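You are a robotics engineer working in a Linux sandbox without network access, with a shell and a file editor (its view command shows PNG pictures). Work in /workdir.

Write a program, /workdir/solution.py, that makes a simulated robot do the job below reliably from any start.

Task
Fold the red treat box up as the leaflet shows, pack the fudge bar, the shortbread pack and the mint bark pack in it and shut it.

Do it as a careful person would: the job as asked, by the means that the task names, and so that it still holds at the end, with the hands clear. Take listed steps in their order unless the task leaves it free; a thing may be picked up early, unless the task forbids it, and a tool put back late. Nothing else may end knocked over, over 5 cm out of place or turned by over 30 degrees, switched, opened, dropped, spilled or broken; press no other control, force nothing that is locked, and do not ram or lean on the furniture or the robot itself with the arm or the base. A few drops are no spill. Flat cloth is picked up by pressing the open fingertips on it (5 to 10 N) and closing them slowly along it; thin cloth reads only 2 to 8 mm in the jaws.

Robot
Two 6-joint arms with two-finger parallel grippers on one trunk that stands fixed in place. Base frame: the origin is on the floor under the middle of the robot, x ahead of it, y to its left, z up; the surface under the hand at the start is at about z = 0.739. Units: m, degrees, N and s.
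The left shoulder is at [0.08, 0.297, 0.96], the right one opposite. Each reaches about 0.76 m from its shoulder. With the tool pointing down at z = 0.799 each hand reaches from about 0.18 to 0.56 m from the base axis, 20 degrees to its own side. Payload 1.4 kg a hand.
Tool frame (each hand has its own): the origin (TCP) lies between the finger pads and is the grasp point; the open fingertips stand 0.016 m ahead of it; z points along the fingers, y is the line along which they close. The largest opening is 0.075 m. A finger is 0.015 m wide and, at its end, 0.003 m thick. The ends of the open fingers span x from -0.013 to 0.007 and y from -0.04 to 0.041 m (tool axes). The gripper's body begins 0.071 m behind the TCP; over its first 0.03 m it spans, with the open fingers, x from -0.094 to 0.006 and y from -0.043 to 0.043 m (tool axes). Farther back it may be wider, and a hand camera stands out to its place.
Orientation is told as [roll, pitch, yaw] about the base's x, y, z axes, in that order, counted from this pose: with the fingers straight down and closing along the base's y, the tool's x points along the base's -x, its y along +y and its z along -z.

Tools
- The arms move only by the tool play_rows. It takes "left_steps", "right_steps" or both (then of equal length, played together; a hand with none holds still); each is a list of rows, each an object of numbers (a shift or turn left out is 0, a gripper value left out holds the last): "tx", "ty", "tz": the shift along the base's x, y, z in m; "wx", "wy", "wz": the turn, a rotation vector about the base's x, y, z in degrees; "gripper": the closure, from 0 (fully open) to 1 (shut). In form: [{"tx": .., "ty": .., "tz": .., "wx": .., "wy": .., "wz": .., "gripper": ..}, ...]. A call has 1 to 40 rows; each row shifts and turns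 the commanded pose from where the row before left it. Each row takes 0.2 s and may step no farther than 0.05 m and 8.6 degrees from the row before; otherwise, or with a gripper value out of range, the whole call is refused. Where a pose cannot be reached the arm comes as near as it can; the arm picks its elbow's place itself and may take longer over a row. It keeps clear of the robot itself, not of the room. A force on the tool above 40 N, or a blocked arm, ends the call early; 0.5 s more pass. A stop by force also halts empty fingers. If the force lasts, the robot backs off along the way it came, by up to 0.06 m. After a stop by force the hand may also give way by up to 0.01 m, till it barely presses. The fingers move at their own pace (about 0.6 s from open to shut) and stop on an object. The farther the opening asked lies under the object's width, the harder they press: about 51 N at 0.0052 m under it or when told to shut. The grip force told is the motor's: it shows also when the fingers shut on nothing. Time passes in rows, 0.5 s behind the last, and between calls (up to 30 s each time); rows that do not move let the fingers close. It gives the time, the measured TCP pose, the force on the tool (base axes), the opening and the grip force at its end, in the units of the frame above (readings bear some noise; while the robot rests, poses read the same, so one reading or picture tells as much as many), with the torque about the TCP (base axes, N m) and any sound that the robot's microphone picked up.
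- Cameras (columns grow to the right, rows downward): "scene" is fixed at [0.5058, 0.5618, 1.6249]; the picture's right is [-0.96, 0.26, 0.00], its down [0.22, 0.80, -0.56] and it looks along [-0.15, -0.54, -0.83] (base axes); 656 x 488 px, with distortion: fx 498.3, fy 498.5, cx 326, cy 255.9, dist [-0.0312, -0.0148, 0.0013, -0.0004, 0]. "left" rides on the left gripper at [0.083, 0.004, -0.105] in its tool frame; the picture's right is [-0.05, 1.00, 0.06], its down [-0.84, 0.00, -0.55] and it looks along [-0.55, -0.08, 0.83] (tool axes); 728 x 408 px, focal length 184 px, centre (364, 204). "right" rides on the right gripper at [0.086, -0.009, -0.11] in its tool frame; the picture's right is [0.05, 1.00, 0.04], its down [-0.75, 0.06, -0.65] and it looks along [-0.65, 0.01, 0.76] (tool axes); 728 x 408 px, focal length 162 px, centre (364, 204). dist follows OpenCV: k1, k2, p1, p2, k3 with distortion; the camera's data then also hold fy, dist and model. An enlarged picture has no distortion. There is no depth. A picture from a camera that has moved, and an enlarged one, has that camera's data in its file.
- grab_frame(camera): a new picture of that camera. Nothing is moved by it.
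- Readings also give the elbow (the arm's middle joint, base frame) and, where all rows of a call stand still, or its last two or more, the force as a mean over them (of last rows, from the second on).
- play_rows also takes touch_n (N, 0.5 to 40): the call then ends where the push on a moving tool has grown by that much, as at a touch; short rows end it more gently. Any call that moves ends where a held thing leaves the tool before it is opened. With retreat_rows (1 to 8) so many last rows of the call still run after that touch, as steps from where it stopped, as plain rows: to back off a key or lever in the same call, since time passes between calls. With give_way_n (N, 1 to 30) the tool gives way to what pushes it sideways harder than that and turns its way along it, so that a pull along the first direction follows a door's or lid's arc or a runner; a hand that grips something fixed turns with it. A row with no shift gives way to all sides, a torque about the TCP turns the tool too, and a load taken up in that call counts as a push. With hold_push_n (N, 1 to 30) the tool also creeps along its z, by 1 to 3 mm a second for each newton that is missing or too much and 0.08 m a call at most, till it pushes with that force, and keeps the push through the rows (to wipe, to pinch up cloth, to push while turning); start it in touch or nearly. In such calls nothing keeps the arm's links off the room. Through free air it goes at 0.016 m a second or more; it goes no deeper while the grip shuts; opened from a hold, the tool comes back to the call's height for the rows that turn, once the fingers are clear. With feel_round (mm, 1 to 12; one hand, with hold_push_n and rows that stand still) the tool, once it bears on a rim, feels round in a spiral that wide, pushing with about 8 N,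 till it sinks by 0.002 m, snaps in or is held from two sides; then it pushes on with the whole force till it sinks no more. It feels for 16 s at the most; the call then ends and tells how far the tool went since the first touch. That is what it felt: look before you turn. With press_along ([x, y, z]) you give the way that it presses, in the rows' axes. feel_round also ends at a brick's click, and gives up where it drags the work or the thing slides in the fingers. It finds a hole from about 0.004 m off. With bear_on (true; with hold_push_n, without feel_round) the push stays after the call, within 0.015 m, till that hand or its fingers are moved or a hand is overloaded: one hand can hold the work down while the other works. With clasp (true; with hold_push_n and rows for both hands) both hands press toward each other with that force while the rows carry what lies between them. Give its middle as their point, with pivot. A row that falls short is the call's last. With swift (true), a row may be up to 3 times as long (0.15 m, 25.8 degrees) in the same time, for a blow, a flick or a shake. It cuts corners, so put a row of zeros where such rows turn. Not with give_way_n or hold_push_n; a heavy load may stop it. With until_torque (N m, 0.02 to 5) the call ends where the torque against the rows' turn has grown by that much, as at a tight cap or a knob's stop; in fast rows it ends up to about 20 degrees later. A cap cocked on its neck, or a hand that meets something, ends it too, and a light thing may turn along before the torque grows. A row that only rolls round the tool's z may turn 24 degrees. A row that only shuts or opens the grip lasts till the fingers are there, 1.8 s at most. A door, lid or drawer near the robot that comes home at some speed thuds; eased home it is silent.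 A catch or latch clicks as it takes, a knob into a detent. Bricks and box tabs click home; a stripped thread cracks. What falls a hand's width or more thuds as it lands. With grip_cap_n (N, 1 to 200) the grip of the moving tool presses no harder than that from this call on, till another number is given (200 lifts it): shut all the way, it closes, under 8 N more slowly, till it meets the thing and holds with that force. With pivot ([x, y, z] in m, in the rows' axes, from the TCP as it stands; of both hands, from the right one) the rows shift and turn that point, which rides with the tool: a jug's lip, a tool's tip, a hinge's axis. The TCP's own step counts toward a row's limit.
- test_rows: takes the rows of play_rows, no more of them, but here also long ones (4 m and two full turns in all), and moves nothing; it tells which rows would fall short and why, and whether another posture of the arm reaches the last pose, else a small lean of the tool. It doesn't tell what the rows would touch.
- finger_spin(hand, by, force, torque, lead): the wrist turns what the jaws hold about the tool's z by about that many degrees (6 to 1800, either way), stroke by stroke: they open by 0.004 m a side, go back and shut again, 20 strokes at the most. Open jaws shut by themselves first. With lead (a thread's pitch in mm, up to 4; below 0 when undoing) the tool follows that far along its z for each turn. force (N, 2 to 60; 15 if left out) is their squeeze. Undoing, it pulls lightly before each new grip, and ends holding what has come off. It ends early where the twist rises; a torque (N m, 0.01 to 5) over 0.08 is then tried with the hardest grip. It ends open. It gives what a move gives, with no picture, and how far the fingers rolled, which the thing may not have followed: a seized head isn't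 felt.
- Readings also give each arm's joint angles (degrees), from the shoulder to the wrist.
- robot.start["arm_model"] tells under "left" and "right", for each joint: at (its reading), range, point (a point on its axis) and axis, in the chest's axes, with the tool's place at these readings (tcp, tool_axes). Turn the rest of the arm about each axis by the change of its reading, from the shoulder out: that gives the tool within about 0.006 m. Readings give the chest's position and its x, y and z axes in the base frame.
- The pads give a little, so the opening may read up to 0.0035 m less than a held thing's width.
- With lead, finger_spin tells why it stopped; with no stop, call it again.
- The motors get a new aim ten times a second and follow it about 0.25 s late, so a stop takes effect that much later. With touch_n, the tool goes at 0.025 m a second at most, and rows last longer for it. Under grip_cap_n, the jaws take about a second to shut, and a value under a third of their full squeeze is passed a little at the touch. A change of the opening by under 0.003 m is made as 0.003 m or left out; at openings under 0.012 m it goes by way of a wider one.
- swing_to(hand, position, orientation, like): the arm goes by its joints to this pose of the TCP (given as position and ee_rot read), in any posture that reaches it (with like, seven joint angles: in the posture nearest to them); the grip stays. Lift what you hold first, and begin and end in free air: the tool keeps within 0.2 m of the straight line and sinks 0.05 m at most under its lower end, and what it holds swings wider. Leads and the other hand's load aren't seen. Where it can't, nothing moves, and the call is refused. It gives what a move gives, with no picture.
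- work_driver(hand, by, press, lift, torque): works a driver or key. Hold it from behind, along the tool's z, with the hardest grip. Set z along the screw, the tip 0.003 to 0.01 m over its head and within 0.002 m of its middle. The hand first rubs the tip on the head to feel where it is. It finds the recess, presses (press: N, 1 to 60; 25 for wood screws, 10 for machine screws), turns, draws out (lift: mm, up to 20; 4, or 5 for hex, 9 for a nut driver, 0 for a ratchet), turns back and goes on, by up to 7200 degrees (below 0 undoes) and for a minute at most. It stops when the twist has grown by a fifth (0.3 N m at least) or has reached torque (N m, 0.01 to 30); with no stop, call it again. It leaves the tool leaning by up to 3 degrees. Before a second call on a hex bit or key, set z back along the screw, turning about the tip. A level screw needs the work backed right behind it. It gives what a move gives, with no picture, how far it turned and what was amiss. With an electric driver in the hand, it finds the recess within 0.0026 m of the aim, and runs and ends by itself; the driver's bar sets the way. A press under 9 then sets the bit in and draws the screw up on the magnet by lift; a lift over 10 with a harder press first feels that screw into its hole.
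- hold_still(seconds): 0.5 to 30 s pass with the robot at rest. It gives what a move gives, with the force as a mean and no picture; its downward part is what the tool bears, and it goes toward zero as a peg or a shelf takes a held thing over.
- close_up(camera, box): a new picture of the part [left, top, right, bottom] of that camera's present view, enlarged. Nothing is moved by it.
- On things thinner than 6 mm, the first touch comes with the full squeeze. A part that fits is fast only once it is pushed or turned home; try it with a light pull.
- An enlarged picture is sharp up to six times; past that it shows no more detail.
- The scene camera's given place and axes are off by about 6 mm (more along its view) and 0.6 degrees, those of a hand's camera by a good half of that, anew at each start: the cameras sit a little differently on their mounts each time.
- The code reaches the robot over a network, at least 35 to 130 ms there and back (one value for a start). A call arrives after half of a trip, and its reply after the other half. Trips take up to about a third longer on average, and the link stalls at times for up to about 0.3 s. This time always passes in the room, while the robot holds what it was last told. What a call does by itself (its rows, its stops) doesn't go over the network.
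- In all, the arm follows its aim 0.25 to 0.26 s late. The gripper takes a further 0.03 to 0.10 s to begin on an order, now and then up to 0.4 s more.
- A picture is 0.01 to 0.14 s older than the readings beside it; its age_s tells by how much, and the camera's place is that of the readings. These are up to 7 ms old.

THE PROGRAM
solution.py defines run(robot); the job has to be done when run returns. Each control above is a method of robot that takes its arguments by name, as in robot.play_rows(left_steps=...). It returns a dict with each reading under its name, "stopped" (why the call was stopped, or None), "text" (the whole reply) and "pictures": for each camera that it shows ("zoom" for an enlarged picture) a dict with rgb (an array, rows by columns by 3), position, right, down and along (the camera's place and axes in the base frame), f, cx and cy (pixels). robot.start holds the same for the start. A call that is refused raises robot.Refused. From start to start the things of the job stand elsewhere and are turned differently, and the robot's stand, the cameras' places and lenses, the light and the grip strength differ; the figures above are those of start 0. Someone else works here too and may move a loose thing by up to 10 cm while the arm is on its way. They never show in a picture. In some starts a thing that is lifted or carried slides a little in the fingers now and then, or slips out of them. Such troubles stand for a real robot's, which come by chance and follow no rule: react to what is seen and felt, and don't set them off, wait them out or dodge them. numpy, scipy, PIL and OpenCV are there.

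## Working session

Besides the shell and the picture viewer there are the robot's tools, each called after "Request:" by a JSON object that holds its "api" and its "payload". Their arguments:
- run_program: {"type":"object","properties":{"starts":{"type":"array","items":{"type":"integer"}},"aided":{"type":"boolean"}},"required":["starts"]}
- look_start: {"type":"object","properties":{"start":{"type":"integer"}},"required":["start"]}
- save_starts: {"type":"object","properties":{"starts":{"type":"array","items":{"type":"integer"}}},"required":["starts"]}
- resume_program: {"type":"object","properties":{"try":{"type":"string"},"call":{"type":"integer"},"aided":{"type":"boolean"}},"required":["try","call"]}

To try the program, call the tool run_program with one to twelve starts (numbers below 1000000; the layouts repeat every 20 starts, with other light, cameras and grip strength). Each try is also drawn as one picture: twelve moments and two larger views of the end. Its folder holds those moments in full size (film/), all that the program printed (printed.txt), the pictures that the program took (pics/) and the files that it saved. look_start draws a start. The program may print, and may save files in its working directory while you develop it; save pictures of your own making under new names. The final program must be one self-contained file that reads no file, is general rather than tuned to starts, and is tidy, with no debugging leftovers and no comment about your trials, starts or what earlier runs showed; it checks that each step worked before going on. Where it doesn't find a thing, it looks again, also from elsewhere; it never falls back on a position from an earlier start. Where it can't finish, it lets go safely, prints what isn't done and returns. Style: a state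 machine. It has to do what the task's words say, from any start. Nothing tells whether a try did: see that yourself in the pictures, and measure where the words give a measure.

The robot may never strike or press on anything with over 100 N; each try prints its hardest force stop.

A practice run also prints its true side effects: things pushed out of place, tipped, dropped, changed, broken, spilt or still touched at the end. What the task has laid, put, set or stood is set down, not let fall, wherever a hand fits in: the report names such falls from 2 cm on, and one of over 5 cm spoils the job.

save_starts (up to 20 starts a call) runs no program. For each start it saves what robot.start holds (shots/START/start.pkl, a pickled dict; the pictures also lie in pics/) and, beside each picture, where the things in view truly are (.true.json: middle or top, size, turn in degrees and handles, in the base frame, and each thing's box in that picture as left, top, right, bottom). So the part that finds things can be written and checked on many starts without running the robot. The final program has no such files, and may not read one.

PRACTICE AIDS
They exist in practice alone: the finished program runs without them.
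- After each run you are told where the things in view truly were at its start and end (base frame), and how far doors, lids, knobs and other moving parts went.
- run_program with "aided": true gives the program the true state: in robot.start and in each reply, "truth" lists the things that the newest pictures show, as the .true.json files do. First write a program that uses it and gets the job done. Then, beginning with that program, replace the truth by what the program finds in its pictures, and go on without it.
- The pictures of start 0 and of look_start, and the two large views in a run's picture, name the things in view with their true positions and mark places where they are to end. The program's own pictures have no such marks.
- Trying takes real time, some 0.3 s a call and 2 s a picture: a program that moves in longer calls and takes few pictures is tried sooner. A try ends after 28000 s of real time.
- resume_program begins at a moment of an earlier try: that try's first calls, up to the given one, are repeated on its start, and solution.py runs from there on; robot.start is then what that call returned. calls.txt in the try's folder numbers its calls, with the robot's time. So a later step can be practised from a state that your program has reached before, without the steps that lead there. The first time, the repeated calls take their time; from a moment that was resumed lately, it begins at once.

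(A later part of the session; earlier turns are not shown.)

```bash
cd /workdir && wc -l src/* && cat src/i_steps.py
```

```text
   160 src/a_kin.py
   151 src/b_box.py
   134 src/c_arm.py
   133 src/d_rig.py
   288 src/e_plan.py
   317 src/f_eye.py
   159 src/g_room.py
   215 src/h_bench.py
   862 src/i_steps.py
   222 src/j_job.py
  2641 total


# ---- The steps ----

def side_of(name):
    return 1 if name.endswith('+') else -1


class Step:
    """One step of the job: plan() only reckons and act() moves the robot. doubts() names the creases to
    measure afterwards, with their ranges, and done() tells from what was seen whether the step has worked."""
    tries = 3
    optional = False

    def __init__(self, bench, title, outcome=()):
        self.bench, self.title, self.outcome = bench, title, dict(outcome)
        self.tried = self.troubles = self.remedies = 0

    def angle(self, crease):
        return self.bench.tracker.angles[crease]

    def prepare(self):
        """Finds out what plan() needs to know."""

    def advanced(self):
        return self.done()

    def finish(self):
        """Notes what holds from now on."""

    def remedy(self, agenda):
        """Steps that make this one possible."""
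        return rearrangement(self.bench, [step for step in agenda if step.outcome])


class Pinch:
    """One round of a fold. One fingertip pins the card down inside the crease; the other one, beyond
    the flap's edge, is tilted up and closed so that it takes the edge along."""
    PRESS = 22

    def __init__(self, fold, shift, start, tilt):
        self.fold, self.start, self.tilt, self.flat = fold, start, tilt, start < 7
        self.frame = fold.crease @ pose(None, [0, shift, 0])
        self.out = self.frame[:3, 0]
        self.level, self.pull = (-3, 5) if self.flat else (-1, 3)
        self.inset = min(69 - fold.length * cos(start) - HALF_CARD * sin(start), fold.length + 1)
        self.pin = apply(self.frame, [-self.inset, 0, 0])
        self.slip = np.zeros(3)

    def key(self, height=HALF_CARD, pull=0, press=0, tilt=None, angle=None, opening=75, speed=0.04, squeeze=0):
        return Key(self.pin + self.slip + UP * height, opening, -pull * self.out - press * UP,
                   turn(-self.frame[:3, 1], self.level if tilt is None else tilt), self.out,
                   {self.fold.name: self.start if angle is None else angle}, speed, squeeze)

    def strut(self, tilt, squeeze=0):
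        """The key at a tilt, with the jaws as wide as the flap that is caught between them allows."""
        length = self.fold.length
        rise = sin(self.start - self.level) + self.inset * (sin(tilt) - sin(self.level)) / length
        against_jaws = min(asin(rise), max(70, self.start))
        opening = min(75, self.inset * cos(tilt) + length * cos(against_jaws) + HALF_CARD * sin(against_jaws))
        return self.key(HALF_CARD, self.pull, self.PRESS, tilt, tilt + against_jaws, opening, 0.02, squeeze)

    def closed(self):
        """The key at which the fully tilted jaws have bent the flap as far as they should."""
        tilt, length, inset = self.tilt, self.fold.length, self.inset - self.slip @ self.out
        most = 86 + tilt if inset * sin(tilt) < 17 else 90 + tilt + asin((inset * cos(tilt) - 2) / length)
        angle = min(self.fold.overbend, most)
        opening = (inset * sin(angle) + 3) / sin(angle - tilt) if angle > 90 + tilt else \
            inset * cos(tilt) + length * cos(angle - tilt) + HALF_CARD
        return self.key(HALF_CARD, 4, self.PRESS, tilt, angle, opening, squeeze=1)


class Fold(Step):
    """Folds a flap up from the table with one hand. Card springs back, so it takes some rounds."""
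    tries = 18

    def __init__(self, bench, title, name, crease, length, shifts, goal, enough, tilt=36):
        super().__init__(bench, title, {name: enough + 2})
        self.name, self.length, self.shifts, self.enough, self.tilt = name, length, shifts, enough, tilt
        self.crease = pose(turn(UP, crease[2]), [*crease[:2], 0])
        self.overbend = min(goal / 0.64 + 24, 172)
        self.starts = []

    def done(self):
        near_misses = sum(start > 0.75 * self.enough for start in self.starts)
        return self.angle(self.name) > self.enough * (1 - 0.025 * near_misses)

    def advanced(self):
        return self.angle(self.name) > 2 + sum(self.starts[-1:])

    def plan(self, scene):
        attitudes, cost, roles = across(self.crease[:3, 0], (0, -10, -20, -30)), np.tile([0.0, 1, 2, 4], 2), []
        for less, shift in itertools.product((0, 4, 8, 12), self.shifts):
            pinch = Pinch(self, shift, max(scene.angles[self.name], 0), self.tilt - less)
            if scene.supports([pinch.pin]):
                keys = [pinch.key(62, tilt=5), pinch.key(press=pinch.PRESS),
                        pinch.key(pull=pinch.pull, press=pinch.PRESS),
                        pinch.strut(pinch.tilt), pinch.closed()]
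                touches = self.name, 'top', 'front ear+', 'front ear-'
                roles.append(Role(keys, attitudes, cost + abs(shift) / 50 + 1.5 * less, touches, 70, pinch))
        return self.bench.planner.solo(scene, roles)

    def act(self, work):
        bench, pinch = self.bench, work.role.stroke
        target = work.role.keys[0].stop(bench.tracker.box, work.attitude).pose
        way = gap(bench.arms[work.hand].tip_pose(), target)
        if np.linalg.norm(way[:3]) < 0.04 and np.linalg.norm(way[3:]) < 0.3:
            bench.reach(work)
        else:
            bench.approach(work)
        self.tried += 1
        self.starts.append(pinch.start)
        bench.do(work, pinch.key(8, speed=0.08), settle=2)
        landed = self.pin_place(work)
        with suppress(Trouble):
            bench.do(work, pinch.key(-1, speed=0.02), pinch.key(press=pinch.PRESS))
            if self.tried == 1:
                bench.tracker.touch(work.hand)
            landed = self.pin_place(work)
            bench.do(work, pinch.strut(pinch.level, 12)._replace(force=-pinch.PRESS * UP),
                     grip_cap_n=12 if pinch.flat else 4, rest=4 if pinch.flat else 7)
            if pinch.flat:
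                self.break_crease(work, pinch)
            else:
                self.bend_on(work, pinch)
        pinch.slip = self.pin_place(work) - landed
        jaws = (inverse(bench.tracker.box) @ bench.arms[work.hand].tip_pose())[:3, 1]
        tilt = min(pinch.tilt, asin(jaws[2] * np.sign(jaws @ pinch.out)))
        bench.do(work, pinch.key(press=14, tilt=tilt, opening=bench.arms[work.hand].opening / MM),
                 pinch.key(press=14, tilt=8), pinch.key(tilt=8), pinch.key(62, tilt=8, speed=0.08), grip_cap_n=200)
        bench.tracker.expect({self.name: min(1.5 * pinch.start + 15, self.enough + 4)})

    def doubts(self):
        ears = [name for name in CREASES if PANELS[name][0] == self.name and self.angle(self.name) > 60]
        return [{self.name: (0, self.enough + 35)}] + [{ear: (-60, 16)} for ear in ears]

    def pin_place(self, work):
        arm = self.bench.arms[work.hand]
        T = inverse(self.bench.tracker.box) @ arm.tip_pose()
        return (T[:3, 3] - T[:3, 1] * np.sign(T[:3, 1] @ work.role.stroke.out) * arm.opening / 2) / MM * [1, 1, 0]

    def break_crease(self, work, pinch):
        """Tilts so slowly that the jaws, under their capped force, never lose the edge."""
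        keys = [pinch.strut(tilt, 12) for tilt in np.linspace(pinch.level, pinch.tilt, 10)]
        stride = (pinch.tilt - pinch.level) / 9
        shares = stride / 12 - np.diff([key.opening for key in keys])
        seconds = np.maximum(1, np.floor(shares / shares.sum() * 43)) * Rig.ROW_S
        self.bench.do(work, keys[0])
        self.bench.do(work, *[key._replace(speed=math.radians(stride) * 0.12 / s) for key, s in zip(keys[1:], seconds)])

    def bend_on(self, work, pinch):
        """Tilts with the jaws just on the edge, then closes them bit by bit while the flap gives way."""
        arm, caught = self.bench.arms[work.hand], self.pin_place(work)
        if pinch.start > 35:
            pinch.inset = (pinch.frame[:3, 3] - caught) @ pinch.out
        else:
            pinch.inset += arm.opening / MM + 1.5 - pinch.strut(pinch.level).opening
        arm.jaws = arm.opening
        self.bench.do(work, *[pinch.strut(tilt, 2.5) for tilt in np.linspace(pinch.level, pinch.tilt, 7)[1:]],
                      grip_cap_n=200)
        before, tilted = np.inf, self.pin_place(work)
        while pinch.closed().opening + 2 < arm.opening / MM < before - 2:
            before = arm.opening / MM
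            inset = pinch.inset - (self.pin_place(work) - caught) @ pinch.out
            if before > inset * cos(pinch.tilt) + self.length * cos(50):
                break
            pinch.slip = self.pin_place(work) - tilted
            key = pinch.closed()
            self.bench.do(work, key._replace(opening=max(before - 12, key.opening)), rest=3, grip_cap_n=18)


def side_holds(scene, name, places, lean, cost=0.0):
    """Roles that clamp a side wall, leaning out a little, and press it on the table."""
    sign, wide = side_of(name), min(75, 22 + 98 * abs(cos(scene.angles[name] + lean)))

    def key(v, height, opening, press=0, out=lean):
        turned = turn([0, sign, 0], out)
        return Key([sign * 86.5, v, 0] + turned[:, 2] * height, opening, -press * UP, turned,
                   angles={} if opening else {name: 90 - out})
    return [Role([key(v, 75, wide), key(v, 24, wide), key(v, 24, 0), key(v, 24, 0, 12, 0), key(v, 24, 0, 12)],
                 across([1, 0, 0], (0, 15, -15, 30, -30, -45)),
                 np.tile([0, 0.5, 0.5, 2, 2, 4], 2) + cost + 2 * (abs(v) < 30),
                 (name, 'front ear' + name[-1], 'back ear' + name[-1]), 90)
            for v in places if scene.supports([(sign * 75, v, 0)])]


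def hold_side(bench, part):
    keys = part.role.keys
    bench.approach(part)
    bench.do(part, keys[1], settle=2)
    bench.do(part, keys[2], grip_cap_n=200, rest=3)
    bench.do(part, keys[-1])


FLOOR_HOLDS = [Role([Key((u, -52, 75)), Key((u, -52, 10)), Key((u, -52, 2), force=(0, 0, -18), speed=0.02)],
                    ANY_WAY[::2], abs(u) / 40 + 3 * (1 + ANY_WAY[::2, 2, 2])) for u in (-40, 0, 40)]


def hold_floor(bench, part):
    _, near, pressed = part.role.keys
    bench.approach(part)
    bench.do(part, near, pressed._replace(force=(0, 0, -3)), pressed)


def leave_floor(bench, part):
    above, near, pressed = part.role.keys
    bench.do(part, pressed._replace(force=(0, 0, 0)), near, above)


class Ear(Step):
    """One hand holds a side wall; a fingertip of the other sweeps its ear far in, so that it rests square."""
    tries = 5

    def __init__(self, bench, title, name):
        super().__init__(bench, title, {name: 82})
        self.name = name

    def done(self):
        return self.angle(self.name) > 78 - 4 * min(self.tried, 3)

    def key(self, angle, scene, up=0, now=None, push=0.0):
        T = panel_poses({**scene.angles, self.name: angle})[self.name]
        at = np.array([side_of(self.name) * 113, -128 if 'front' in self.name else 128, -6]) * MM
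        return Key(apply(T, at) / MM + UP * up, force=T[:3, 2] * push,
                   angles={self.name: angle if now is None else now}, speed=0.05)

    def plan(self, scene):
        start = scene.angles[self.name]
        arc = [self.key(angle, scene, push=angle / 103) for angle in np.linspace(start, 155, 7)]
        keys = [self.key(start - 35, scene, 45, start), self.key(start - 35, scene, 0, start), *arc,
                self.key(115, scene), self.key(85, scene), self.key(68, scene, 0, 90), self.key(68, scene, 45, 90)]
        upright = ANY_WAY[overhang(ANY_WAY, unit(arc[-1].force * [1, 1, 0])) < 12]
        sweep = Role(keys[:2] + arc[3::3] + keys[-1:], upright, 4 * (1 + upright[:, 2, 2]), (self.name,), stroke=keys)
        places = (70, 40, 10) if 'front' in self.name else (-70, -40, -10, 10)
        return self.bench.planner.duet(scene, [sweep], side_holds(scene, PANELS[self.name][0], places, 3))

    def act(self, work, holder):
        bench, keys = self.bench, work.role.stroke
        hold_side(bench, holder)
        bench.approach(work)
        self.tried += 1
        bench.do(work, *keys[1:9], rest=1)
        bench.do(work, *keys[9:])
        bench.tracker.expect(self.outcome)
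        bench.let_go(holder.hand)

    def doubts(self):
        return [{self.name: (-50, 130)}]


class Roll:
    """The stroke that raises the front wall, rolls the inner wall over the ears and presses its tabs home."""
    LEAN = 22

    def __init__(self, sign, raised, bent):
        self.sign = sign
        if raised + bent < 45:
            edge = self.wall_point(raised, bent, 47, -HALF_CARD)
            self.down = [self.key(edge + [0, -25, 25], raised, bent, -36),
                         self.key([0, edge[1] - 10, 0], raised, bent, -36)]
            self.rise = [self.key([0, edge[1] + 8, 0], raised, bent, -36, (2, 0))]
        else:
            self.down = [self.key(self.wall_point(raised, bent, 28, -35) + UP * 30, raised, bent, -30),
                         self.key(self.wall_point(raised, bent, 28, -16), raised, bent, -30)]
            self.rise = []
        self.rise += [self.face(wall, max(bent, fold), reach, tilt, force) for wall, fold, reach, tilt, force in (
            (8, 22, 32, -36, (2, 1)), (20, 34, 30, -36, (2, 1.5)), (40, 30, 28, -34, (1.5, 0.7)),
            (60, 28, 28, -30, (1.5, 0.3)), (78, 28, 28, -28, (1.5, 0))) if wall > min(raised, 70)]
        self.over = [self.face(90, max(bent, 35), 28, -28, (1, 0), 6)]
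        self.over += [self.span(*values) for values in (
            (42, 28, -120, -28, (1, -1), 12), (65, 28, -114, -28, (1, -3), 18), (90, 29, -108, -26, (0.5, -4)),
            (110, 31, -102, -22, (0, -4)), (130, 32, -96, -14, (0, -3)), (145, 38, -94, -6, (-1, -4)))
            if values[0] > bent - 10]
        self.over += [self.key([0, -69, 10], 90, 160, 0, (-1, -4), self.LEAN, 25)]
        self.role = Role([*self.down, self.rise[-1], self.span(90, 29, -108, -26, (0.5, -4)), self.over[-1],
                          self.palm(25, squeeze=10), self.palm(0, 24, height=115)],
                         across([0, -sign, 0], [0])[:1], 0.0,
                         ('front', 'top', 'inner', 'front ear+', 'front ear-', 'side+', 'side-'), 110, self)

    @staticmethod
    def wall_point(raised, bent, reach, off):
        T = panel_poses({'front': raised, 'top': bent / 2, 'inner': bent / 2})['inner']
        return apply(T, np.array([0, -147.5 - reach, off]) * MM) / MM

    def key(self, at, raised, bent, tilt, force=(0, 0), lean=0, opening=0):
        return Key(np.add(at, [self.sign * 50, 0, 0]), opening, (0, *force),
                   turn([-1, 0, 0], tilt) @ turn([0, -self.sign, 0], lean),
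                   (0, -1, 0), {'front': raised, 'top': bent / 2, 'inner': bent / 2}, 0.03)

    def face(self, raised, bent, reach, tilt, force, lean=0):
        """The shut fingers on the inner wall's outer face."""
        return self.key(self.wall_point(raised, bent, reach, -4), raised, bent, tilt, force, lean)

    def span(self, bent, reach, outside, tilt, force, lean=LEAN):
< truncated lines 306-550 >
..., 0)]) * HALF * MM

    def __init__(self, bench):
        super().__init__(bench, 'push the box wholly onto the table')

    def inset(self, box):
        return self.bench.room.inset(apply(box, self.CORNERS)).min()

    def done(self):
        return self.inset(self.bench.tracker.box) > 0.012

    def plan(self, scene):
        roles = []
        for way in np.array([(1, 0, 0), (-1, 0, 0), (0, 1, 0), (0, -1, 0)]):
            goal, length = scene.box, 0
            while length < 150 and self.inset(goal) < 0.025:
                further = goal @ pose(None, 10 * MM * way)
                if scene.room.clearance((rim_points(panel_frames(further, scene.angles)), 0)) < 0.015:
                    break
                goal, length = further, length + 10
            if self.inset(goal) > self.inset(scene.box) + 0.004:
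                path = ((-15, 85, 0), (-15, 24, 0), (0, 24, 1.5),
                        (length, 24, 1.5), (length - 15, 24, 0), (length - 15, 85, 0))
                keys = [Key((pushed - self.HALF - 4) * way + height * UP, force=push * way, speed=0.035)
                        for pushed, height, push in path]
                upright = ANY_WAY[overhang(ANY_WAY, way) < 0]
                cost = 4 * (1 + upright[:, 2, 2]) + length / 50 + 200 * max(0.025 - self.inset(goal), 0)
                roles.append(Role(keys, upright, cost, tuple(PANELS), 70, goal))
        return self.bench.planner.solo(scene, sorted(roles, key=lambda role: role.cost.min()))

    def act(self, work):
        bench, keys = self.bench, work.role.keys
        bench.approach(work)
        self.tried += 1
        bench.do(work, keys[1], settle=2)
        bench.do(work, *keys[2:4], rest=1)
        bench.do(work, *keys[4:])
        bench.tracker.box = work.role.stroke

    def doubts(self):
        return []

    def remedy(self, agenda):
        return []


class PackStep(Step):
    """A step that moves a pack."""

    def __init__(self, bench, title, name):
        super().__init__(bench, title)
        self.name = name

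    def prepare(self):
        if self.name not in self.bench.packs:
            self.bench.seek_pack(self.name)

    def sight(self, work):
        """Takes the hand over the pack and looks: its shift (box frame, mm) and turn from where it was expected."""
        bench = self.bench
        bench.reach(work)
        planned = bench.packs.pop(self.name)
        if not bench.spot_pack(self.name, work.hand, planned[:3, 3]):
            raise Trouble(f'the {self.name} is not where it was')
        shift = (bench.packs[self.name] - planned)[:3, 3] @ bench.tracker.box[:3, :3] * [1, 1, 0] / MM
        twist = (heading(bench.packs[self.name]) - heading(planned) + 90) % 180 - 90
        if np.linalg.norm(shift) > min(12 + 8 * self.troubles, 25) or abs(twist) > 5:
            raise Outdated
        self.tried += 1
        del bench.packs[self.name]
        return shift, twist

    def doubts(self):
        return None


class Hook(PackStep):
    """Draws a pack that lies too far out for the jaws nearer, with the shut fingers behind one of its ends."""
    optional = True
    ATTITUDES = attitudes((0, 15, 28, 38, 45, 50, 54))

    def __init__(self, bench, name):
        super().__init__(bench, f'draw the {name} nearer', name)

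    def done(self):
        return self.tried > 0

    def plan(self, scene):
        T, rest, roles = inverse(scene.box) @ scene.packs[self.name], scene.without(self.name), []
        to_arms = [apply(inverse(scene.box), arm.chain.root) - T[:3, 3] for arm in self.bench.arms.values()]
        to_arm = unit(min(to_arms, key=np.linalg.norm) * [1, 1, 0])
        ways = np.c_[to_arm, np.cross(UP, to_arm), UP] @ self.ATTITUDES
        ways = ways[overhang(ways, to_arm) < 62]
        pull = T[:3, 1] * np.sign(T[:3, 1] @ to_arm)
        spine = apply(scene.box @ pose(None, 0.11 * pull) @ T, PACK_SPINE), PACK_HALF[1]
        way = 110 if min(scene.room.clearance(spine), scene.room.inset(spine[0]).min()) > 0 else 60
        path = (0, 70, 0), (-10, 25, 0), (-10, 6, 0), (0, 6, 0.6), (way, 6, 0.6), (way - 12, 8, 0), (way - 12, 75, 0)
        cost = np.maximum(overhang(ways, to_arm), 0) / 10 + 3 * (1 + ways[:, 2, 2])
        for along in (33, -33):
            at = T[:3, 3] / MM * [1, 1, 0] + along * T[:3, 0] - 21 * pull - 11 * to_arm
            keys = [Key(at + drawn * pull + height * UP, force=push * (pull - UP), speed=0.04)
                    for drawn, height, push in path]
            roles.append(Role(keys, ways, cost + (33 - along * T[:3, 0] @ to_arm) / 10))
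        return self.bench.planner.solo(rest, sorted(roles, key=lambda role: role.cost.min()))

    def act(self, work):
        bench, (shift, _) = self.bench, self.sight(work)
        keys = [key._replace(at=key.at + shift) for key in work.role.keys]
        bench.do(work, *keys[1:3], settle=2)
        bench.do(work, *keys[3:5], rest=1)
        bench.do(work, *keys[5:])
        bench.spot_pack(self.name, work.hand, bench.arms[work.hand].tip_pose()[:3, 3])

    def remedy(self, agenda):
        return []


class Carry(PackStep):
    """Takes a pack across its width, gently, and sets it down at one of the places that goals() offers."""
    tries = 6
    WIDTH = 41
    GRASPS = (0, 0),

    def key(self, at, height, opening=WIDTH, turned=np.eye(3), speed=0.06):
        return Key((*at[:2], height), opening, turned=turned, speed=speed, squeeze=opening * (opening == self.WIDTH),
                   contact=(0, 0, -7))

    def plan(self, scene):
        T, rest = inverse(scene.box) @ self.bench.packs[self.name], scene.without(self.name)
        leans, roles = np.array([0, 10, -10, 20, -20, 30, -30, -40, -44, -48]), []
        for skew, shift in self.GRASPS:
            at, held = T[:3, 3] / MM + shift * T[:3, 0], T[:3, :3] @ turn(UP, skew)
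            keys = [self.key(at, 75, 72), self.key(at, 10, 72 if skew else 64), self.key(at, 10), self.key(at, 85)]
            pick = Role(keys, across(held[:, 1], leans),
                        np.tile(np.abs(leans) / 20, 2) + abs(skew) / 10 + (shift / 14) ** 2)
            hands = [hand for hand in HANDS if self.bench.planner.parts(rest, hand, pick)]
            for goal, cost in self.goals(scene, hands) if hands and len(roles) < 100 else ():
                for half_turn in (0, 180):
                    turned = goal[:3, :3] @ turn(UP, half_turn) @ held.T
                    to = goal[:3, 3] / MM + shift * turned @ T[:3, 0]
                    put = [self.key(to, height, opening, turned, speed) for height, opening, speed in (
                        (85, self.WIDTH, 0.06), (23, self.WIDTH, 0.06), (10 + to[2], self.WIDTH, 0.02),
                        (10 + to[2], 47, 0.02), (92, 47, 0.06))]
                    roles.append(Role(pick.keys + put, pick.attitudes, pick.cost + cost,
                                      ('back ear+', 'back ear-'), 60, held))
        return self.bench.planner.solo(rest, sorted(roles, key=lambda role: role.cost.min()))

    def act(self, work):
        bench, arm, (shift, twist) = self.bench, self.bench.arms[work.hand], self.sight(work)
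        keys = [key._replace(at=key.at + shift, turned=turn(UP, twist)) for key in work.role.keys[:4]]
        keys += work.role.keys[4:]
        bench.do(work, keys[1], settle=2)
        bench.do(work, keys[2], grip_cap_n=5, rest=8)
        self.check_grip(arm)
        bench.carried[work.hand] = keys[2].stop(bench.tracker.box, work.attitude).pose
        bench.do(work, keys[3], carrying=True, rest=1)
        self.check_grip(arm)
        corners = np.array(list(itertools.product((-0.042, 0, 0.042), (-0.01, 0.01), [0])))
        load = corners @ work.role.stroke.T @ work.attitude - [0, 0, 0.007]
        above = arm.joints_for(keys[4].stop(bench.tracker.box, work.attitude).pose)[0]
        route = bench.planner.route(bench.scene, work.hand, above, arm.opening, load)
        bench.rig.swing(work.hand, route, 0.0, carrying=True)
        self.arrive(work)
        self.check_grip(arm)
        bench.do(work, keys[4], keys[5], settle=2, carrying=True)
        bench.do(work, keys[6], rest=1)
        del bench.carried[work.hand]
        arm.jaws = arm.opening + 0.007
        bench.do(work, keys[7]._replace(opening=arm.jaws / MM), grip_cap_n=200, rest=2)
        bench.do(work, keys[8]._replace(opening=arm.jaws / MM))
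        bench.spot_pack(self.name, work.hand, arm.tip_pose()[:3, 3], 0.08)

    def check_grip(self, arm):
        if not 0.03 < arm.opening < 0.056:
            raise Trouble(f'the {self.name} is not in the jaws')

    def arrive(self, work):
        """Makes sure of the place before the pack is lowered."""


class Pack(Carry):
    """Lays a pack into the rearmost free place on the floor of the box."""
    SLOTS = 58, 8, -42

    def __init__(self, bench, name):
        super().__init__(bench, f'pack the {name}', name)

    def place(self):
        return (inverse(self.bench.tracker.box) @ self.bench.packs[self.name])[:2, 3] / MM

    def done(self):
        return self.name in self.bench.packs and np.abs(self.place()).max() < 75

    def finish(self):
        self.bench.stowed.append(self.place())
        del self.bench.packs[self.name]

    def goals(self, scene, hands):
        slot = max(self.SLOTS, key=lambda v: min([math.dist((0, v), other) for other in self.bench.stowed] + [40]))
        return [(pose(None, np.array([0, slot, 2]) * MM), 0.0)]

    def arrive(self, work):
        self.bench.look([work.hand])

    def remedy(self, agenda):
        if self.remedies == 2:
            return rearrangement(self.bench, [self] + [step for step in agenda if step.outcome])
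        return [SetAside(self.bench, self.name, footprint(self.bench.scene))]


class SetAside(Carry):
    """Moves a pack to a free and handy place on the table, clear of the given points."""
    optional = True
    GRASPS = sorted(itertools.product((0, 10, -10, 20, -20), (0, 18, -18, 30, -30)),
                    key=lambda grasp: np.abs(grasp).sum())

    def __init__(self, bench, name, needed):
        super().__init__(bench, f'move the {name} aside', name)
        self.needed = KDTree(needed[:, :2])
        self.origin = bench.packs[name][:3, 3]

    def done(self):
        T = self.bench.packs.get(self.name)
        moved = self.tried > 0 and T is not None and np.linalg.norm(T[:3, 3] - self.origin) > 0.01
        return moved and pack_gap(T, self.needed) > 0.015

    def goals(self, scene, hands):
        room, goals = scene.room, []
        spots = Room.cells(room.level)[ndimage.distance_transform_edt(room.bare) * Room.CELL > 0.08]
        for hand in hands:
            ways = spots - self.bench.arms[hand].chain.root
            radius, azimuth = np.hypot(ways[:, 0], ways[:, 1]), np.arctan2(ways[:, 1], ways[:, 0])
            places = pose(spin(2, azimuth), spots)
            gaps = [pack_gap(places, self.needed)]
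            gaps += [pack_gap(places, KDTree(apply(T, PACK_SPINE)[:, :2])) - PACK_HALF[1]
                     for T in scene.without(self.name).packs.values()]
            costs = (shortfall(np.min(gaps, axis=0) - 0.025, 0.025) + 30 * np.maximum(np.abs(radius - 0.4) - 0.07, 0)
                     + shortfall(1.2 - np.abs(azimuth), 0.6) + 6 * np.linalg.norm(spots - self.origin, axis=1))
            for _ in range(8):
                if np.isfinite(costs).any():
                    best = costs.argmin()
                    goals.append((inverse(scene.box) @ places[best] @ pose(None, UP * 2 * MM), costs[best]))
                    costs[np.linalg.norm(spots - spots[best], axis=1) < 0.04] = np.inf
        return goals

    def remedy(self, agenda):
        return [Hook(self.bench, self.name)]


class Drag(Step):
    """Takes the box by a raised side wall to where both hands can work on it."""
    optional = True

    def __init__(self, bench, goal):
        super().__init__(bench, 'move the box into reach')
        self.goal = goal

    def done(self):
        miss = gap(self.bench.tracker.box, self.goal)
        return self.tried > 1 or self.tried > 0 and np.linalg.norm(miss[:2]) < 0.015 and abs(miss[5]) < 0.07

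    def plan(self, scene):
        whole = inverse(scene.box) @ self.goal

        def key(name, v, share, reach, opening, lift=0):
            T = blend(np.eye(4), whole, share)
            at = apply(T @ poses[name], np.array([side_of(name) * (86.5 + reach), v, 0]) * MM) / MM
            return Key(at + UP * lift, opening, turned=T[:3, :3])
        roles, poses = [], panel_poses(scene.angles)
        for v, name in itertools.product((60, 10, -45), raised_sides(scene)):
            wall = poses[name][:3, :3]
            keys = [key(name, v, 0, 75, 30), key(name, v, 0, 28, 30), key(name, v, 0, 28, 0),
                    *(key(name, v, share, 28, 0, 3) for share in np.linspace(0, 1, 4)),
                    key(name, v, 1, 28, 0), key(name, v, 1, 28, 30), key(name, v, 1, 75, 30)]
            roles.append(Role(keys, across(wall[:, 2], (0, 15, -15, 30, -30, -45), -side_of(name) * wall[:, 0]),
                              np.tile([0, 0.5, 0.5, 1.5, 1.5, 3], 2) + (60 - v) / 70, tuple(PANELS)))
        return self.bench.planner.solo(scene, roles)

    def act(self, work):
        bench, keys = self.bench, work.role.keys
        bench.approach(work)
        self.tried += 1
        bench.do(work, keys[1], settle=1)
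        bench.do(work, keys[2], grip_cap_n=200, rest=2)
        if bench.arms[work.hand].opening < 0.0008:
            raise Trouble('the side wall is not in the jaws')
        bench.do(work, *keys[3:-2])
        bench.do(work, *keys[-2:])
        bench.tracker.box = self.goal

    def doubts(self):
        return []

    def remedy(self, agenda):
        return []


class Shove(Drag):
    """Pushes the blank along with both fingertips on the slope of a side wall that has only begun to rise."""

    def done(self):
        return self.tried > 1 or np.linalg.norm(gap(self.bench.tracker.box, self.goal)[:2]) < 0.035

    def plan(self, scene):
        way = (inverse(scene.box) @ self.goal)[0, 3] / MM
        sign = np.sign(way)
        foot, force = sign * 88, np.array([2.5 * sign, 0, -3])
        keys = [Key((foot, 70, 70), 75), Key((foot, 70, 9), 75), Key((foot, 70, 3), 75, force * UP),
                Key((foot + 10 * sign, 70, 3), 75, force, speed=0.02), Key((foot + way, 70, 3), 75, force, speed=0.04),
                Key((foot + way, 70, 3), 75), Key((foot + way, 70, 70), 75)]
        role = Role(keys, across([0, 1, 0], (0, 15, -15)), np.tile([0, 1, 1], 2), tuple(PANELS))
        return self.bench.planner.solo(scene, [role])

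    def act(self, work):
        bench, keys = self.bench, work.role.keys
        bench.approach(work)
        self.tried += 1
        bench.do(work, keys[1], settle=2)
        bench.do(work, *keys[2:5])
        bench.do(work, *keys[5:])
        bench.tracker.box = self.goal

    def doubts(self):
        return [{name: (0, 60)} for name in raised_sides(self.bench.scene, 10)]
```

```bash
cd /workdir && sed -n 300,555p src/i_steps.py
```

```text
        """The jaws round the double wall, and the corner of the gripper's body on its top."""
        return Key((-69 * self.sign, -88.2, height), opening, -press * UP, turn([0, -self.sign, 0], self.LEAN),
                   angles={'front': 90, 'top': 90, 'inner': 90}, speed=0.03, squeeze=squeeze, contact=(-94, 0, -83))


class Front(Step):
    """One hand holds a side wall; the other one does the Roll and presses the wall top flat, till both tabs click."""
    tries = 4

    def __init__(self, bench):
        locked = 'front', 'top', 'inner', 'front ear+', 'front ear-', 'side+', 'side-'
        super().__init__(bench, 'raise the front wall and roll the inner wall over', dict.fromkeys(locked, 90))
        self.clicked = False

    def done(self):
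        return self.angle('front') > 82 and self.angle('top') + self.angle('inner') > 165

    def finish(self):
        self.bench.tracker.firm = self.outcome

    def plan(self, scene):
        angles = scene.angles
        rolls = [Roll(sign, max(angles['front'], 0), angles['top'] + angles['inner']).role
                 for sign in (1, -1) if scene.supports([(-69 * sign, -88, 0)])]
        holds = [role for held, free in (('side+', 'side-'), ('side-', 'side+'))
                 if angles[free] > min(84, angles[held] - 1)
                 for role in side_holds(scene, held, (75, 45), 4, 0.5 * (angles[held] > angles[free]))]
        return self.bench.planner.duet(scene, rolls, holds)

    def act(self, work, holder):
        bench, roll = self.bench, work.role.stroke
        hold_side(bench, holder)
        bench.approach(work)
        self.tried += 1
        bench.do(work, roll.down[1], settle=2)
        bench.do(work, *roll.rise)
        bench.do(holder, holder.role.keys[3])
        clicks = bench.rig.clicks
        for key in roll.over:
            bench.do(work, key)
        for press in (6, 13, 25, 25, 25, 28, 28, 28):
            with suppress(Trouble):
                bench.do(work, roll.palm(2, squeeze=10), rest=3)
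                bench.do(work, roll.palm(2, 12), rest=3)
                bench.do(work, *[roll.palm(force, 12) for force in range(3, press + 1, 2)], rest=1)
                bench.do(work, roll.palm(press, squeeze=10), rest=3)
            if press >= 25 and bench.rig.clicks >= clicks + 2:
                break
        self.clicked = bench.rig.clicks > clicks
        bench.do(work, roll.palm(0, squeeze=10), rest=2)
        bench.do(work, roll.palm(0, 24), roll.palm(0, 24, height=115)._replace(speed=0.06))
        bench.tracker.expect(self.outcome)
        bench.let_go(holder.hand)

    def doubts(self):
        if self.clicked:
            return [{'front': (40, 96)}]
        return [{'front': (0, 96), 'top': (0, 96), 'inner': (0, 96)}]


class Lift(Step):
    """Breaks the back wall's crease: one hand holds the floor down, the other lifts the lid by a wing."""

    def __init__(self, bench):
        super().__init__(bench, 'crease the back wall', {'back': 16})

    def done(self):
        return self.angle('back') + self.angle('lid') > 9

    def plan(self, scene):
        def key(name, back, opening=0, up=0, push=0.0):
            angles = {'back': back, 'lid': 0, name: 90}
            poses = panel_poses(angles)
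            at = apply(poses[name], np.array([side_of(name) * 111.2, 270, 0]) * MM) / MM
            return Key(at + UP * up, opening, poses['lid'][:3, 2] * push, angles=angles, contact=(0, 0, -7))
        roles, start = [], max(scene.angles['back'] + scene.angles['lid'], 0)
        for name in ('wing+', 'wing-'):
            wide = min(75, 22 + 82 * abs(cos(scene.angles[name])))
            keys = [key(name, start, wide, 50), key(name, start, wide), key(name, start),
                    *(key(name, back, push=1.5) for back in np.linspace(13, 62, 5)),
                    key(name, 40), key(name, 18), key(name, 18, wide), key(name, 18, wide, 50)]
            roles.append(Role(keys, across([1, 0, 0], [0])[:1], 0.0, (name, 'flap', 'lid'), 80))
        return self.bench.planner.duet(scene, roles, FLOOR_HOLDS)

    def act(self, work, holder):
        bench, keys = self.bench, work.role.keys
        hold_floor(bench, holder)
        bench.approach(work)
        self.tried += 1
        bench.do(work, keys[1], settle=2)
        bench.do(work, keys[2], grip_cap_n=14, rest=4)
        bench.do(work, *keys[3:8])
        bench.do(work, *keys[8:10])
        bench.do(work, *keys[10:], grip_cap_n=200)
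        bench.tracker.expect(self.outcome)
        leave_floor(bench, holder)

    def doubts(self):
        return [{'back': (0, 60)}]


def lid_key(back, lid, from_edge=20, push=0.0, off=0, up=0, speed=0.05):
    """The shut fingers behind the lid: under its edge while it lies back, on its outer face once it stands."""
    T = panel_poses({'back': back, 'lid': lid})['lid']
    low = from_edge > 100
    turned = turn([1, 0, 0], np.interp(back + lid, [20, 70, 110, 160], [-42, -34 - 22 * low, -20, -15]))
    if back + lid < 80 and not low:
        at = apply(T, np.array([0, 315, -2]) * MM) / MM + turned @ [0, 4 + off, -from_edge]
    else:
        at = apply(T, np.array([0, 314 - from_edge, -4 - off]) * MM) / MM
    return Key(at + UP * up, 0, T[:3, 2] * push, turned, angles={'back': back, 'lid': lid}, speed=speed)


def lid_role(keys, stroke):
    return Role(keys, across([0, 1, 0], (0, 15, -15)), np.tile([0, 1, 1], 2),
                ('lid', 'flap', 'wing+', 'wing-'), 60, stroke)


class Stand(Step):
    """Pushes the back wall upright, and the lid a little beyond, while the other hand holds the floor down."""

    def __init__(self, bench):
        super().__init__(bench, 'raise the back wall', {'back': 38, 'lid': 8})

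    def done(self):
        return self.tried > 0 and self.angle('back') + self.angle('lid') > 30

    def plan(self, scene):
        back, lid = scene.angles['back'], scene.angles['lid']
        up = [lid_key(back, lid, off=35, up=10), lid_key(back, lid, off=14)]
        for total, push in zip(np.linspace(back + lid + 5, 118, 8), [0.7] * 7 + [1.4]):
            up.append(lid_key(min(total - lid, 90), max(lid, total - 90), push=push))
        down = [lid_key(80, 15), lid_key(55, 12), lid_key(35, 10), lid_key(22, 5, off=10),
                lid_key(22, 5, off=35, up=10)]
        return self.bench.planner.duet(scene, [lid_role(up + down, (up, down))], FLOOR_HOLDS)

    def act(self, work, holder):
        bench, (up, down) = self.bench, work.role.stroke
        hold_floor(bench, holder)
        bench.approach(work)
        self.tried += 1
        bench.do(work, *up[1:])
        bench.do(work, *down)
        bench.tracker.expect(self.outcome)
        leave_floor(bench, holder)

    def doubts(self):
        return [{'back': (5, 85), 'lid': (-5, 35)}]


class Shut(Step):
    """One hand pushes the lid over; an upright finger of the other steers its flap in like a shoehorn."""
    tries = 4
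    AJAR = 69

    def __init__(self, bench):
        super().__init__(bench, 'shut the lid', {'back': 88, 'lid': 92, 'flap': 88})

    def done(self):
        return self.angle('back') > 80 and self.angle('back') + self.angle('lid') > 175 and self.angle('flap') > 45

    def horn(self, v, height=59, push=0.0, lean=12, speed=0.03):
        return Key((0, v, height), 0, (0, push, 0), turn([1, 0, 0], lean), angles={'back': 88, 'lid': self.AJAR},
                   speed=speed)

    @staticmethod
    def straddle(lid, push, forward=0.0, away=0):
        """One finger on the lid, and the other one behind the back wall, so that the box cannot slide away."""
        key = lid_key(90, lid, 117 - 0.18 * lid, push, off=-2.3, speed=0.05 if away else 0.02)
        return key._replace(at=key.at + [0, away / 3, away], opening=75, force=key.force + [0, -forward, 0],
                            turned=turn([1, 0, 0], lid - 100), other=(0, 1, 0))

    def plan(self, scene):
        back, lid, tuck = scene.angles['back'], scene.angles['lid'], 0.075 * (100 - scene.angles['flap'])
        if lid < 28:
            path = ((back, lid, 20), (back + 8, lid, 22), (65, lid + 3, 26), (85, lid + 8, 30),
                    (90, lid + 18, 30), (90, 56, 24), (90, 62, 50))
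        else:
            path = (back, lid, 135), (back + 8, lid, 135), (back / 2 + 49, lid, 135), (90, lid + 4, 135)
        over = [lid_key(*path[0], off=35, up=10), lid_key(*path[0], off=14)]
        over += [lid_key(*values, push=0.55 + values[2] / 150) for values in (*path[1:], (90, self.AJAR - 2, 102))]
        over += [over[-1]._replace(opening=75, other=(0, 1, 0), speed=0.025), self.straddle(self.AJAR, 1.3)]
        stop = [self.horn(-135, 60, lean=45), self.horn(-98, 34, lean=45)]
        sweep = [self.horn(-135, 62, lean=20, speed=0.06), self.horn(-125, lean=4, speed=0.06),
                 self.horn(-100, push=tuck / 3, lean=4),
                 self.horn(-88, 61, 0.8 * tuck, lean=8), self.horn(-80, push=tuck), self.horn(-81, 55, 0.9 * tuck)]
        pusher = lid_role(over + over[-1:] * 5 + [self.straddle(90, 8)], over)
        horn = Role(stop[:1] + stop[1:] * (len(over) - 1) + sweep, across([0, 1, 0], (0, -15)),
                    np.tile([0, 1], 2), ('flap', 'lid'), 80, (stop, sweep))
        return self.bench.planner.duet(scene, [pusher._replace(touches=(*pusher.touches, 'back'))],
                                       [horn], together=True)

    def act(self, work, horn):
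        bench, over, (stop, sweep) = self.bench, work.role.stroke, horn.role.stroke
        bench.approach(horn)
        bench.do(horn, stop[1], settle=1)
        bench.reach(work)
        self.tried += 1
        bench.do(work, *over[1:], settle=2)
        bench.do(horn, stop[0], sweep[0])
        if any(self.tuck(work, horn, sweep) for _ in range(3)):
            bench.do_together((work, self.straddle(84, 4)), (horn, self.horn(-82, 70)), rest=2)
            bench.do_together((work, self.straddle(88, 5.5)), (horn, self.horn(-110, 100)))
            bench.tracker.expect(self.outcome)
            bench.park(horn.hand)
            bench.do(work, self.straddle(91, 16, 2), rest=2)
            bench.do(work, self.straddle(90, 0), self.straddle(90, 0, away=60))
        else:
            bench.do(work, *over[::-1])
            bench.tracker.expect({'back': 50, 'lid': 40})
        bench.park(work.hand)

    def tuck(self, work, horn, sweep):
        """Sweeps the flap's edge over the front wall; it is in if the lid then yields to a light push."""
        bench = self.bench
        bench.do(horn, sweep[1], settle=2)
        bench.tracker.expect({'back': 90, 'lid': self.AJAR})
        bench.look([horn.hand])
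        for key in sweep[2:]:
            forward = 0.8 * key.force[1]
            bench.do_together((work, self.straddle(self.AJAR, 1.3 + 0.3 * forward, forward)), (horn, key), rest=2)
            bench.rig.settle(work.hand, 0.003, tries=2)
            bench.rig.settle(horn.hand, 0.002, tries=2)
        for lid, push in ((74, 3), (78, 4.5), (82, 5.5), (85, 6 + self.tried / 2)):
            bench.do(work, self.straddle(lid, push, forward), rest=2)
        if bench.arms[work.hand].miss(work.attitude[1, 1] * np.array([0, -0.04, 0]))[2] < 0.006:
            return True
        bench.do(work, self.straddle(self.AJAR - 2, 1, forward), settle=2)
        bench.do_together((work, self.straddle(self.AJAR, 1.3)), (horn, sweep[0]))
        return False

    def doubts(self):
        return [{'back': (33, 93), 'lid': (2, 97)}, {'flap': (0, 100)}]


class Nudge(Step):
    """Pushes the shut box, with the fingertips on the middle of a wall, till it stands wholly on the table."""
    tries = 4
    HALF = np.array([88, 93, 0])
    CORNERS = np.array([(1, 1, 0), (1, -1, 0), (-1, -1, 0), (-1, 1, 0)]) * HALF * MM

    def __init__(self, bench):
        super().__init__(bench, 'push the box wholly onto the table')

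    def inset(self, box):
        return self.bench.room.inset(apply(box, self.CORNERS)).min()

    def done(self):
        return self.inset(self.bench.tracker.box) > 0.012

    def plan(self, scene):
        roles = []
        for way in np.array([(1, 0, 0), (-1, 0, 0), (0, 1, 0), (0, -1, 0)]):
            goal, length = scene.box, 0
            while length < 150 and self.inset(goal) < 0.025:
                further = goal @ pose(None, 10 * MM * way)
```

```bash
cd /workdir && python3 dev/brief.py 093 | fold -w 200; ls runs/093_start49 | head -50; cat dev/seg.sh
```

```text
093_start48 |80 side+ 11 20 30 58 78 83 86 |173 ^mbp |192 Drag |202 side- 29/21 33 63 81 86 |270 fe+ 78 |293 fe- 85 |316 inner 28/4 4 30/6 6 |351 Drag |364 Front be-~-13/-2* clk clk |416 be+ 81 |439 b
e- 86 |461 wing+ 15 28 76 91 |512 wing- 26 70 88 |556 flap 28 57 |582 Lift |605 Drag |616 Stand |635 mbp |656 sp |679 fb |702 Shut |747 Nudge [The box is folded, packed and shut.] END 761 t1392 lid=94
 flap=86 

093_start49 |81 side+ 22 36 61 79 86 |148 ^mbp |167 Drag |180 side- 0 0 0 6 24 38 38 68 83 87 |302 Drag |315 fe+ 89 |338 fe- 83 |361 inner 4 10 |389 Front clk clk |436 be+ 85 |459 be- 77 77 |486 wing+
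 24 62 87 91 |539 wing- 7 7 27 58 88 94 |606 flap 26 57 |632 Lift |655 Stand [Not done: raise the back wall; pack the mint bark pack; pack the shortbread pack; pa] END 716 t1324 be+=85 back=1 lid=16 b
e-=77 flap=47 

093_start63 |81 side- 5 8 14 22 29 F40 29 33 62 82 86 |200 Drag |211 side+ 5 -5/20 20 30 68 85 |282 fe+ 86 |304 fe- 83 |327 inner 5 9 12 12 |369 Front clk clk |417 be+ 85 |439 be- 79 |462 wing+ 2/12 4
1/35 81 89 93 |531 wing- 9/0 0 2 11/4 28 32 81 92 |623 flap 24/0 6/0 23/0 0 22/0 0 |677 Drag |690 flap 4/10 10 32 60 |735 Lift |758 Stand [act: the box has been moved.] [Not done: raise the back wall;
 pack the mint bark pack; pack the shortbread pack; pa] END 828 t1562 flap=49 lid=17 be+=83 back=3 be-=79 

093_start68 |82 side+ 7 13 23 32 62 80 85 |173 ^mbp |190 Drag |201 side- 19 27 39 61 78 84 90 |303 fe+ 86 |325 fe- 86 |348 inner 4 9 |376 Drag |389 Front be-~-30/-1* clk clk |435 be+ -6 86 |458 be- 87
 |481 wing+ 17 38 90 95 |528 wing- 24 34 67 90 90 |593 flap 25 37 61 |632 Lift |655 Stand |674 mbp |678 ^mbp |701 mbp |722 sp |744 fb |767 Shut |813 Nudge [The box is folded, packed and shut.] END 828
 t1541 lid=95 flap=85 wing+=94 

calls.txt
film
film.png
look000.pkl
look007.pkl
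look014.pkl
look021.pkl
look028.pkl
look034.pkl
look039.pkl
look043.pkl
look047.pkl
look051.pkl
look055.pkl
look061.pkl
look065.pkl
look069.pkl
look073.pkl
look077.pkl
look081.pkl
look087.pkl
look097.pkl
look108.pkl
look120.pkl
look134.pkl
look148.pkl
look173.pkl
look180.pkl
look184.pkl
look194.pkl
look206.pkl
look218.pkl
look222.pkl
look230.pkl
look242.pkl
look248.pkl
look260.pkl
look264.pkl
look275.pkl
look288.pkl
look302.pkl
look308.pkl
look315.pkl
look321.pkl
look330.pkl
look338.pkl
look344.pkl
look353.pkl
look361.pkl
look365.pkl
#!/bin/bash
# seg.sh run from to : log lines between two call numbers
awk -v a=$2 -v b=$3 '{ if ($2 ~ /^[0-9]+$/) n=$2 } n>=a && n<=b && $1!="why"' /workdir/runs/$1/out.txt | cut -c1-${4:-190}
```

```bash
cd /workdir && dev/seg.sh 093_start49 628 716 230
```

```text
do 628 R(-1 304 16) e(-1 6 2) F(0 9 24) o40/0 flap=94
do 629 R(-1 300 13) e(-1 6 3) F(1 8 25) o28/0 flap=111
do 630 R(-4 326 65) e(-2 -1 -3) F(0 0 -4) flap=57
look 632 sr 0.95 (391 59 -179) flap~59/57 0s
MARK 632 Lift:_
ACT 632 t1146 Lift:_ R(82 252 133)z(0 0 -100)x(0 100 0)0 L(0 -52 2)z(0 0 -100)x(87 -50 0)-0
look 638 sl 0.97 (391 60 -179) 0s
do 639 L(6 -49 0) e(6 3 -2) F(-4 4 22)
look 643 sr 0.86 (391 59 -179) 0s
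do 646 R(83 271 22) e(0 1 0) F(2 0 0) o22/0
do 647 R(82 271 22) e(0 1 0) F(1 0 1) o3/14
do 648 R(83 160 157) e(1 10 -7) F(5 9 -5) o3/15 B(403 56 -180) tilt5 lid=41
do 649 R(83 244 76) e(1 -9 1) F(1 -1 5) o3/16 B(403 55 -180) lid=25
do 650 R(83 250 123) e(1 -2 -2) F(2 -1 -4) o23/0 lid=13
do 651 L(1 -50 71) e(1 2 -4) F(1 1 -3)
look 655 sr 0.80 0.81 0.80 0.11 (391 60 -179) back~13/3 lid~0/13 flap~63/57 1s
MARK 655 Stand:_
ACT 655 t1187 Stand:_ R(0 310 65)z(0 0 -100)x(100 0 0)0 L(-40 -52 2)z(-10 18 -98)x(99 1 -10)-8
look 661 sl 0.92 (391 60 -179) back~13/3 0s
do 662 L(-32 -49 0) e(8 3 -2) F(2 0 21) back=3
look 666 sr 0.86 (391 60 -179) lid~0/13 wing-~98/94* 0s
do 668 R(0 18 187) e(0 -5 0) F(10 8 -3)
do 669 R(2 309 65) e(2 -1 0) F(8 -2 1) flap=48
do 670 L(-39 -51 71) e(1 1 -4) F(1 0 -3)
look 674 sr 0.86 (391 60 -179) back~7/0 lid~4/13 flap~52/48 wing-~102/93 1s
ACT 674 t1231 Stand:_ R(0 310 65)z(0 0 -100)x(100 0 0)-6 L(0 -52 2)z(0 21 -98)x(100 0 0)-10
look 680 sl 0.91 (392 42 -179) back~10/1 lid~6/17 0s
do 681 L(3 -54 0) e(3 -2 -2) F(-1 -1 21) B(404 38 -180) lid=17
look 685 sr 0.90 (392 43 -179) lid~7/17 wing-~98/93* 0s
do 687 R(2 19 185) e(2 -4 -1) F(10 6 -4)
do 688 R(2 308 65) e(2 -2 0) F(7 -4 2) lid=13
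do 689 L(-2 -56 71) e(-2 -4 -4) F(1 0 -3)
look 693 sr 0.86 (392 42 -179) back~8/0 lid~3/13 wing-~104/93* 1s
RE 3s
ACT 693 t1271 Stand:_ R(0 310 65)z(-26 0 -97)x(97 0 -26)-8 L(-40 -52 2)z(-10 18 -98)x(99 1 -10)-11
look 699 sl 0.93 (394 27 -179) back~12/1 wing-~98/93 0s
do 700 L(-35 -55 0) e(5 -3 -2) F(-2 1 21) B(405 22 180) lid=18
look 704 sr 0.69 0.69 0.69 0.06 (393 27 -179) lid~-9/18 flap~52/48* wing-~98/93* 1s
do 706 R(3 19 185) e(3 -5 -2) F(8 6 -3)
do 707 R(1 309 66) e(1 -1 0) F(6 -5 2) lid=13
do 708 L(-41 -55 72) e(-1 -3 -3) F(2 0 -3)
look 712 sr 0.86 (394 27 -180) back~8/0 lid~4/13 1s
PRINT Not done: raise the back wall; pack the mint bark pack; pack the shortbread pack; pack the fudge bar; shut the lid; push the box wholly onto the table.
END 716 t1324 side+=89 inner=90 top=89 be+=85 front=89 fe+=90 fe-=90 wing+=90 back=1 side-=89 lid=16 be-=77 flap=47 wing-=93
```

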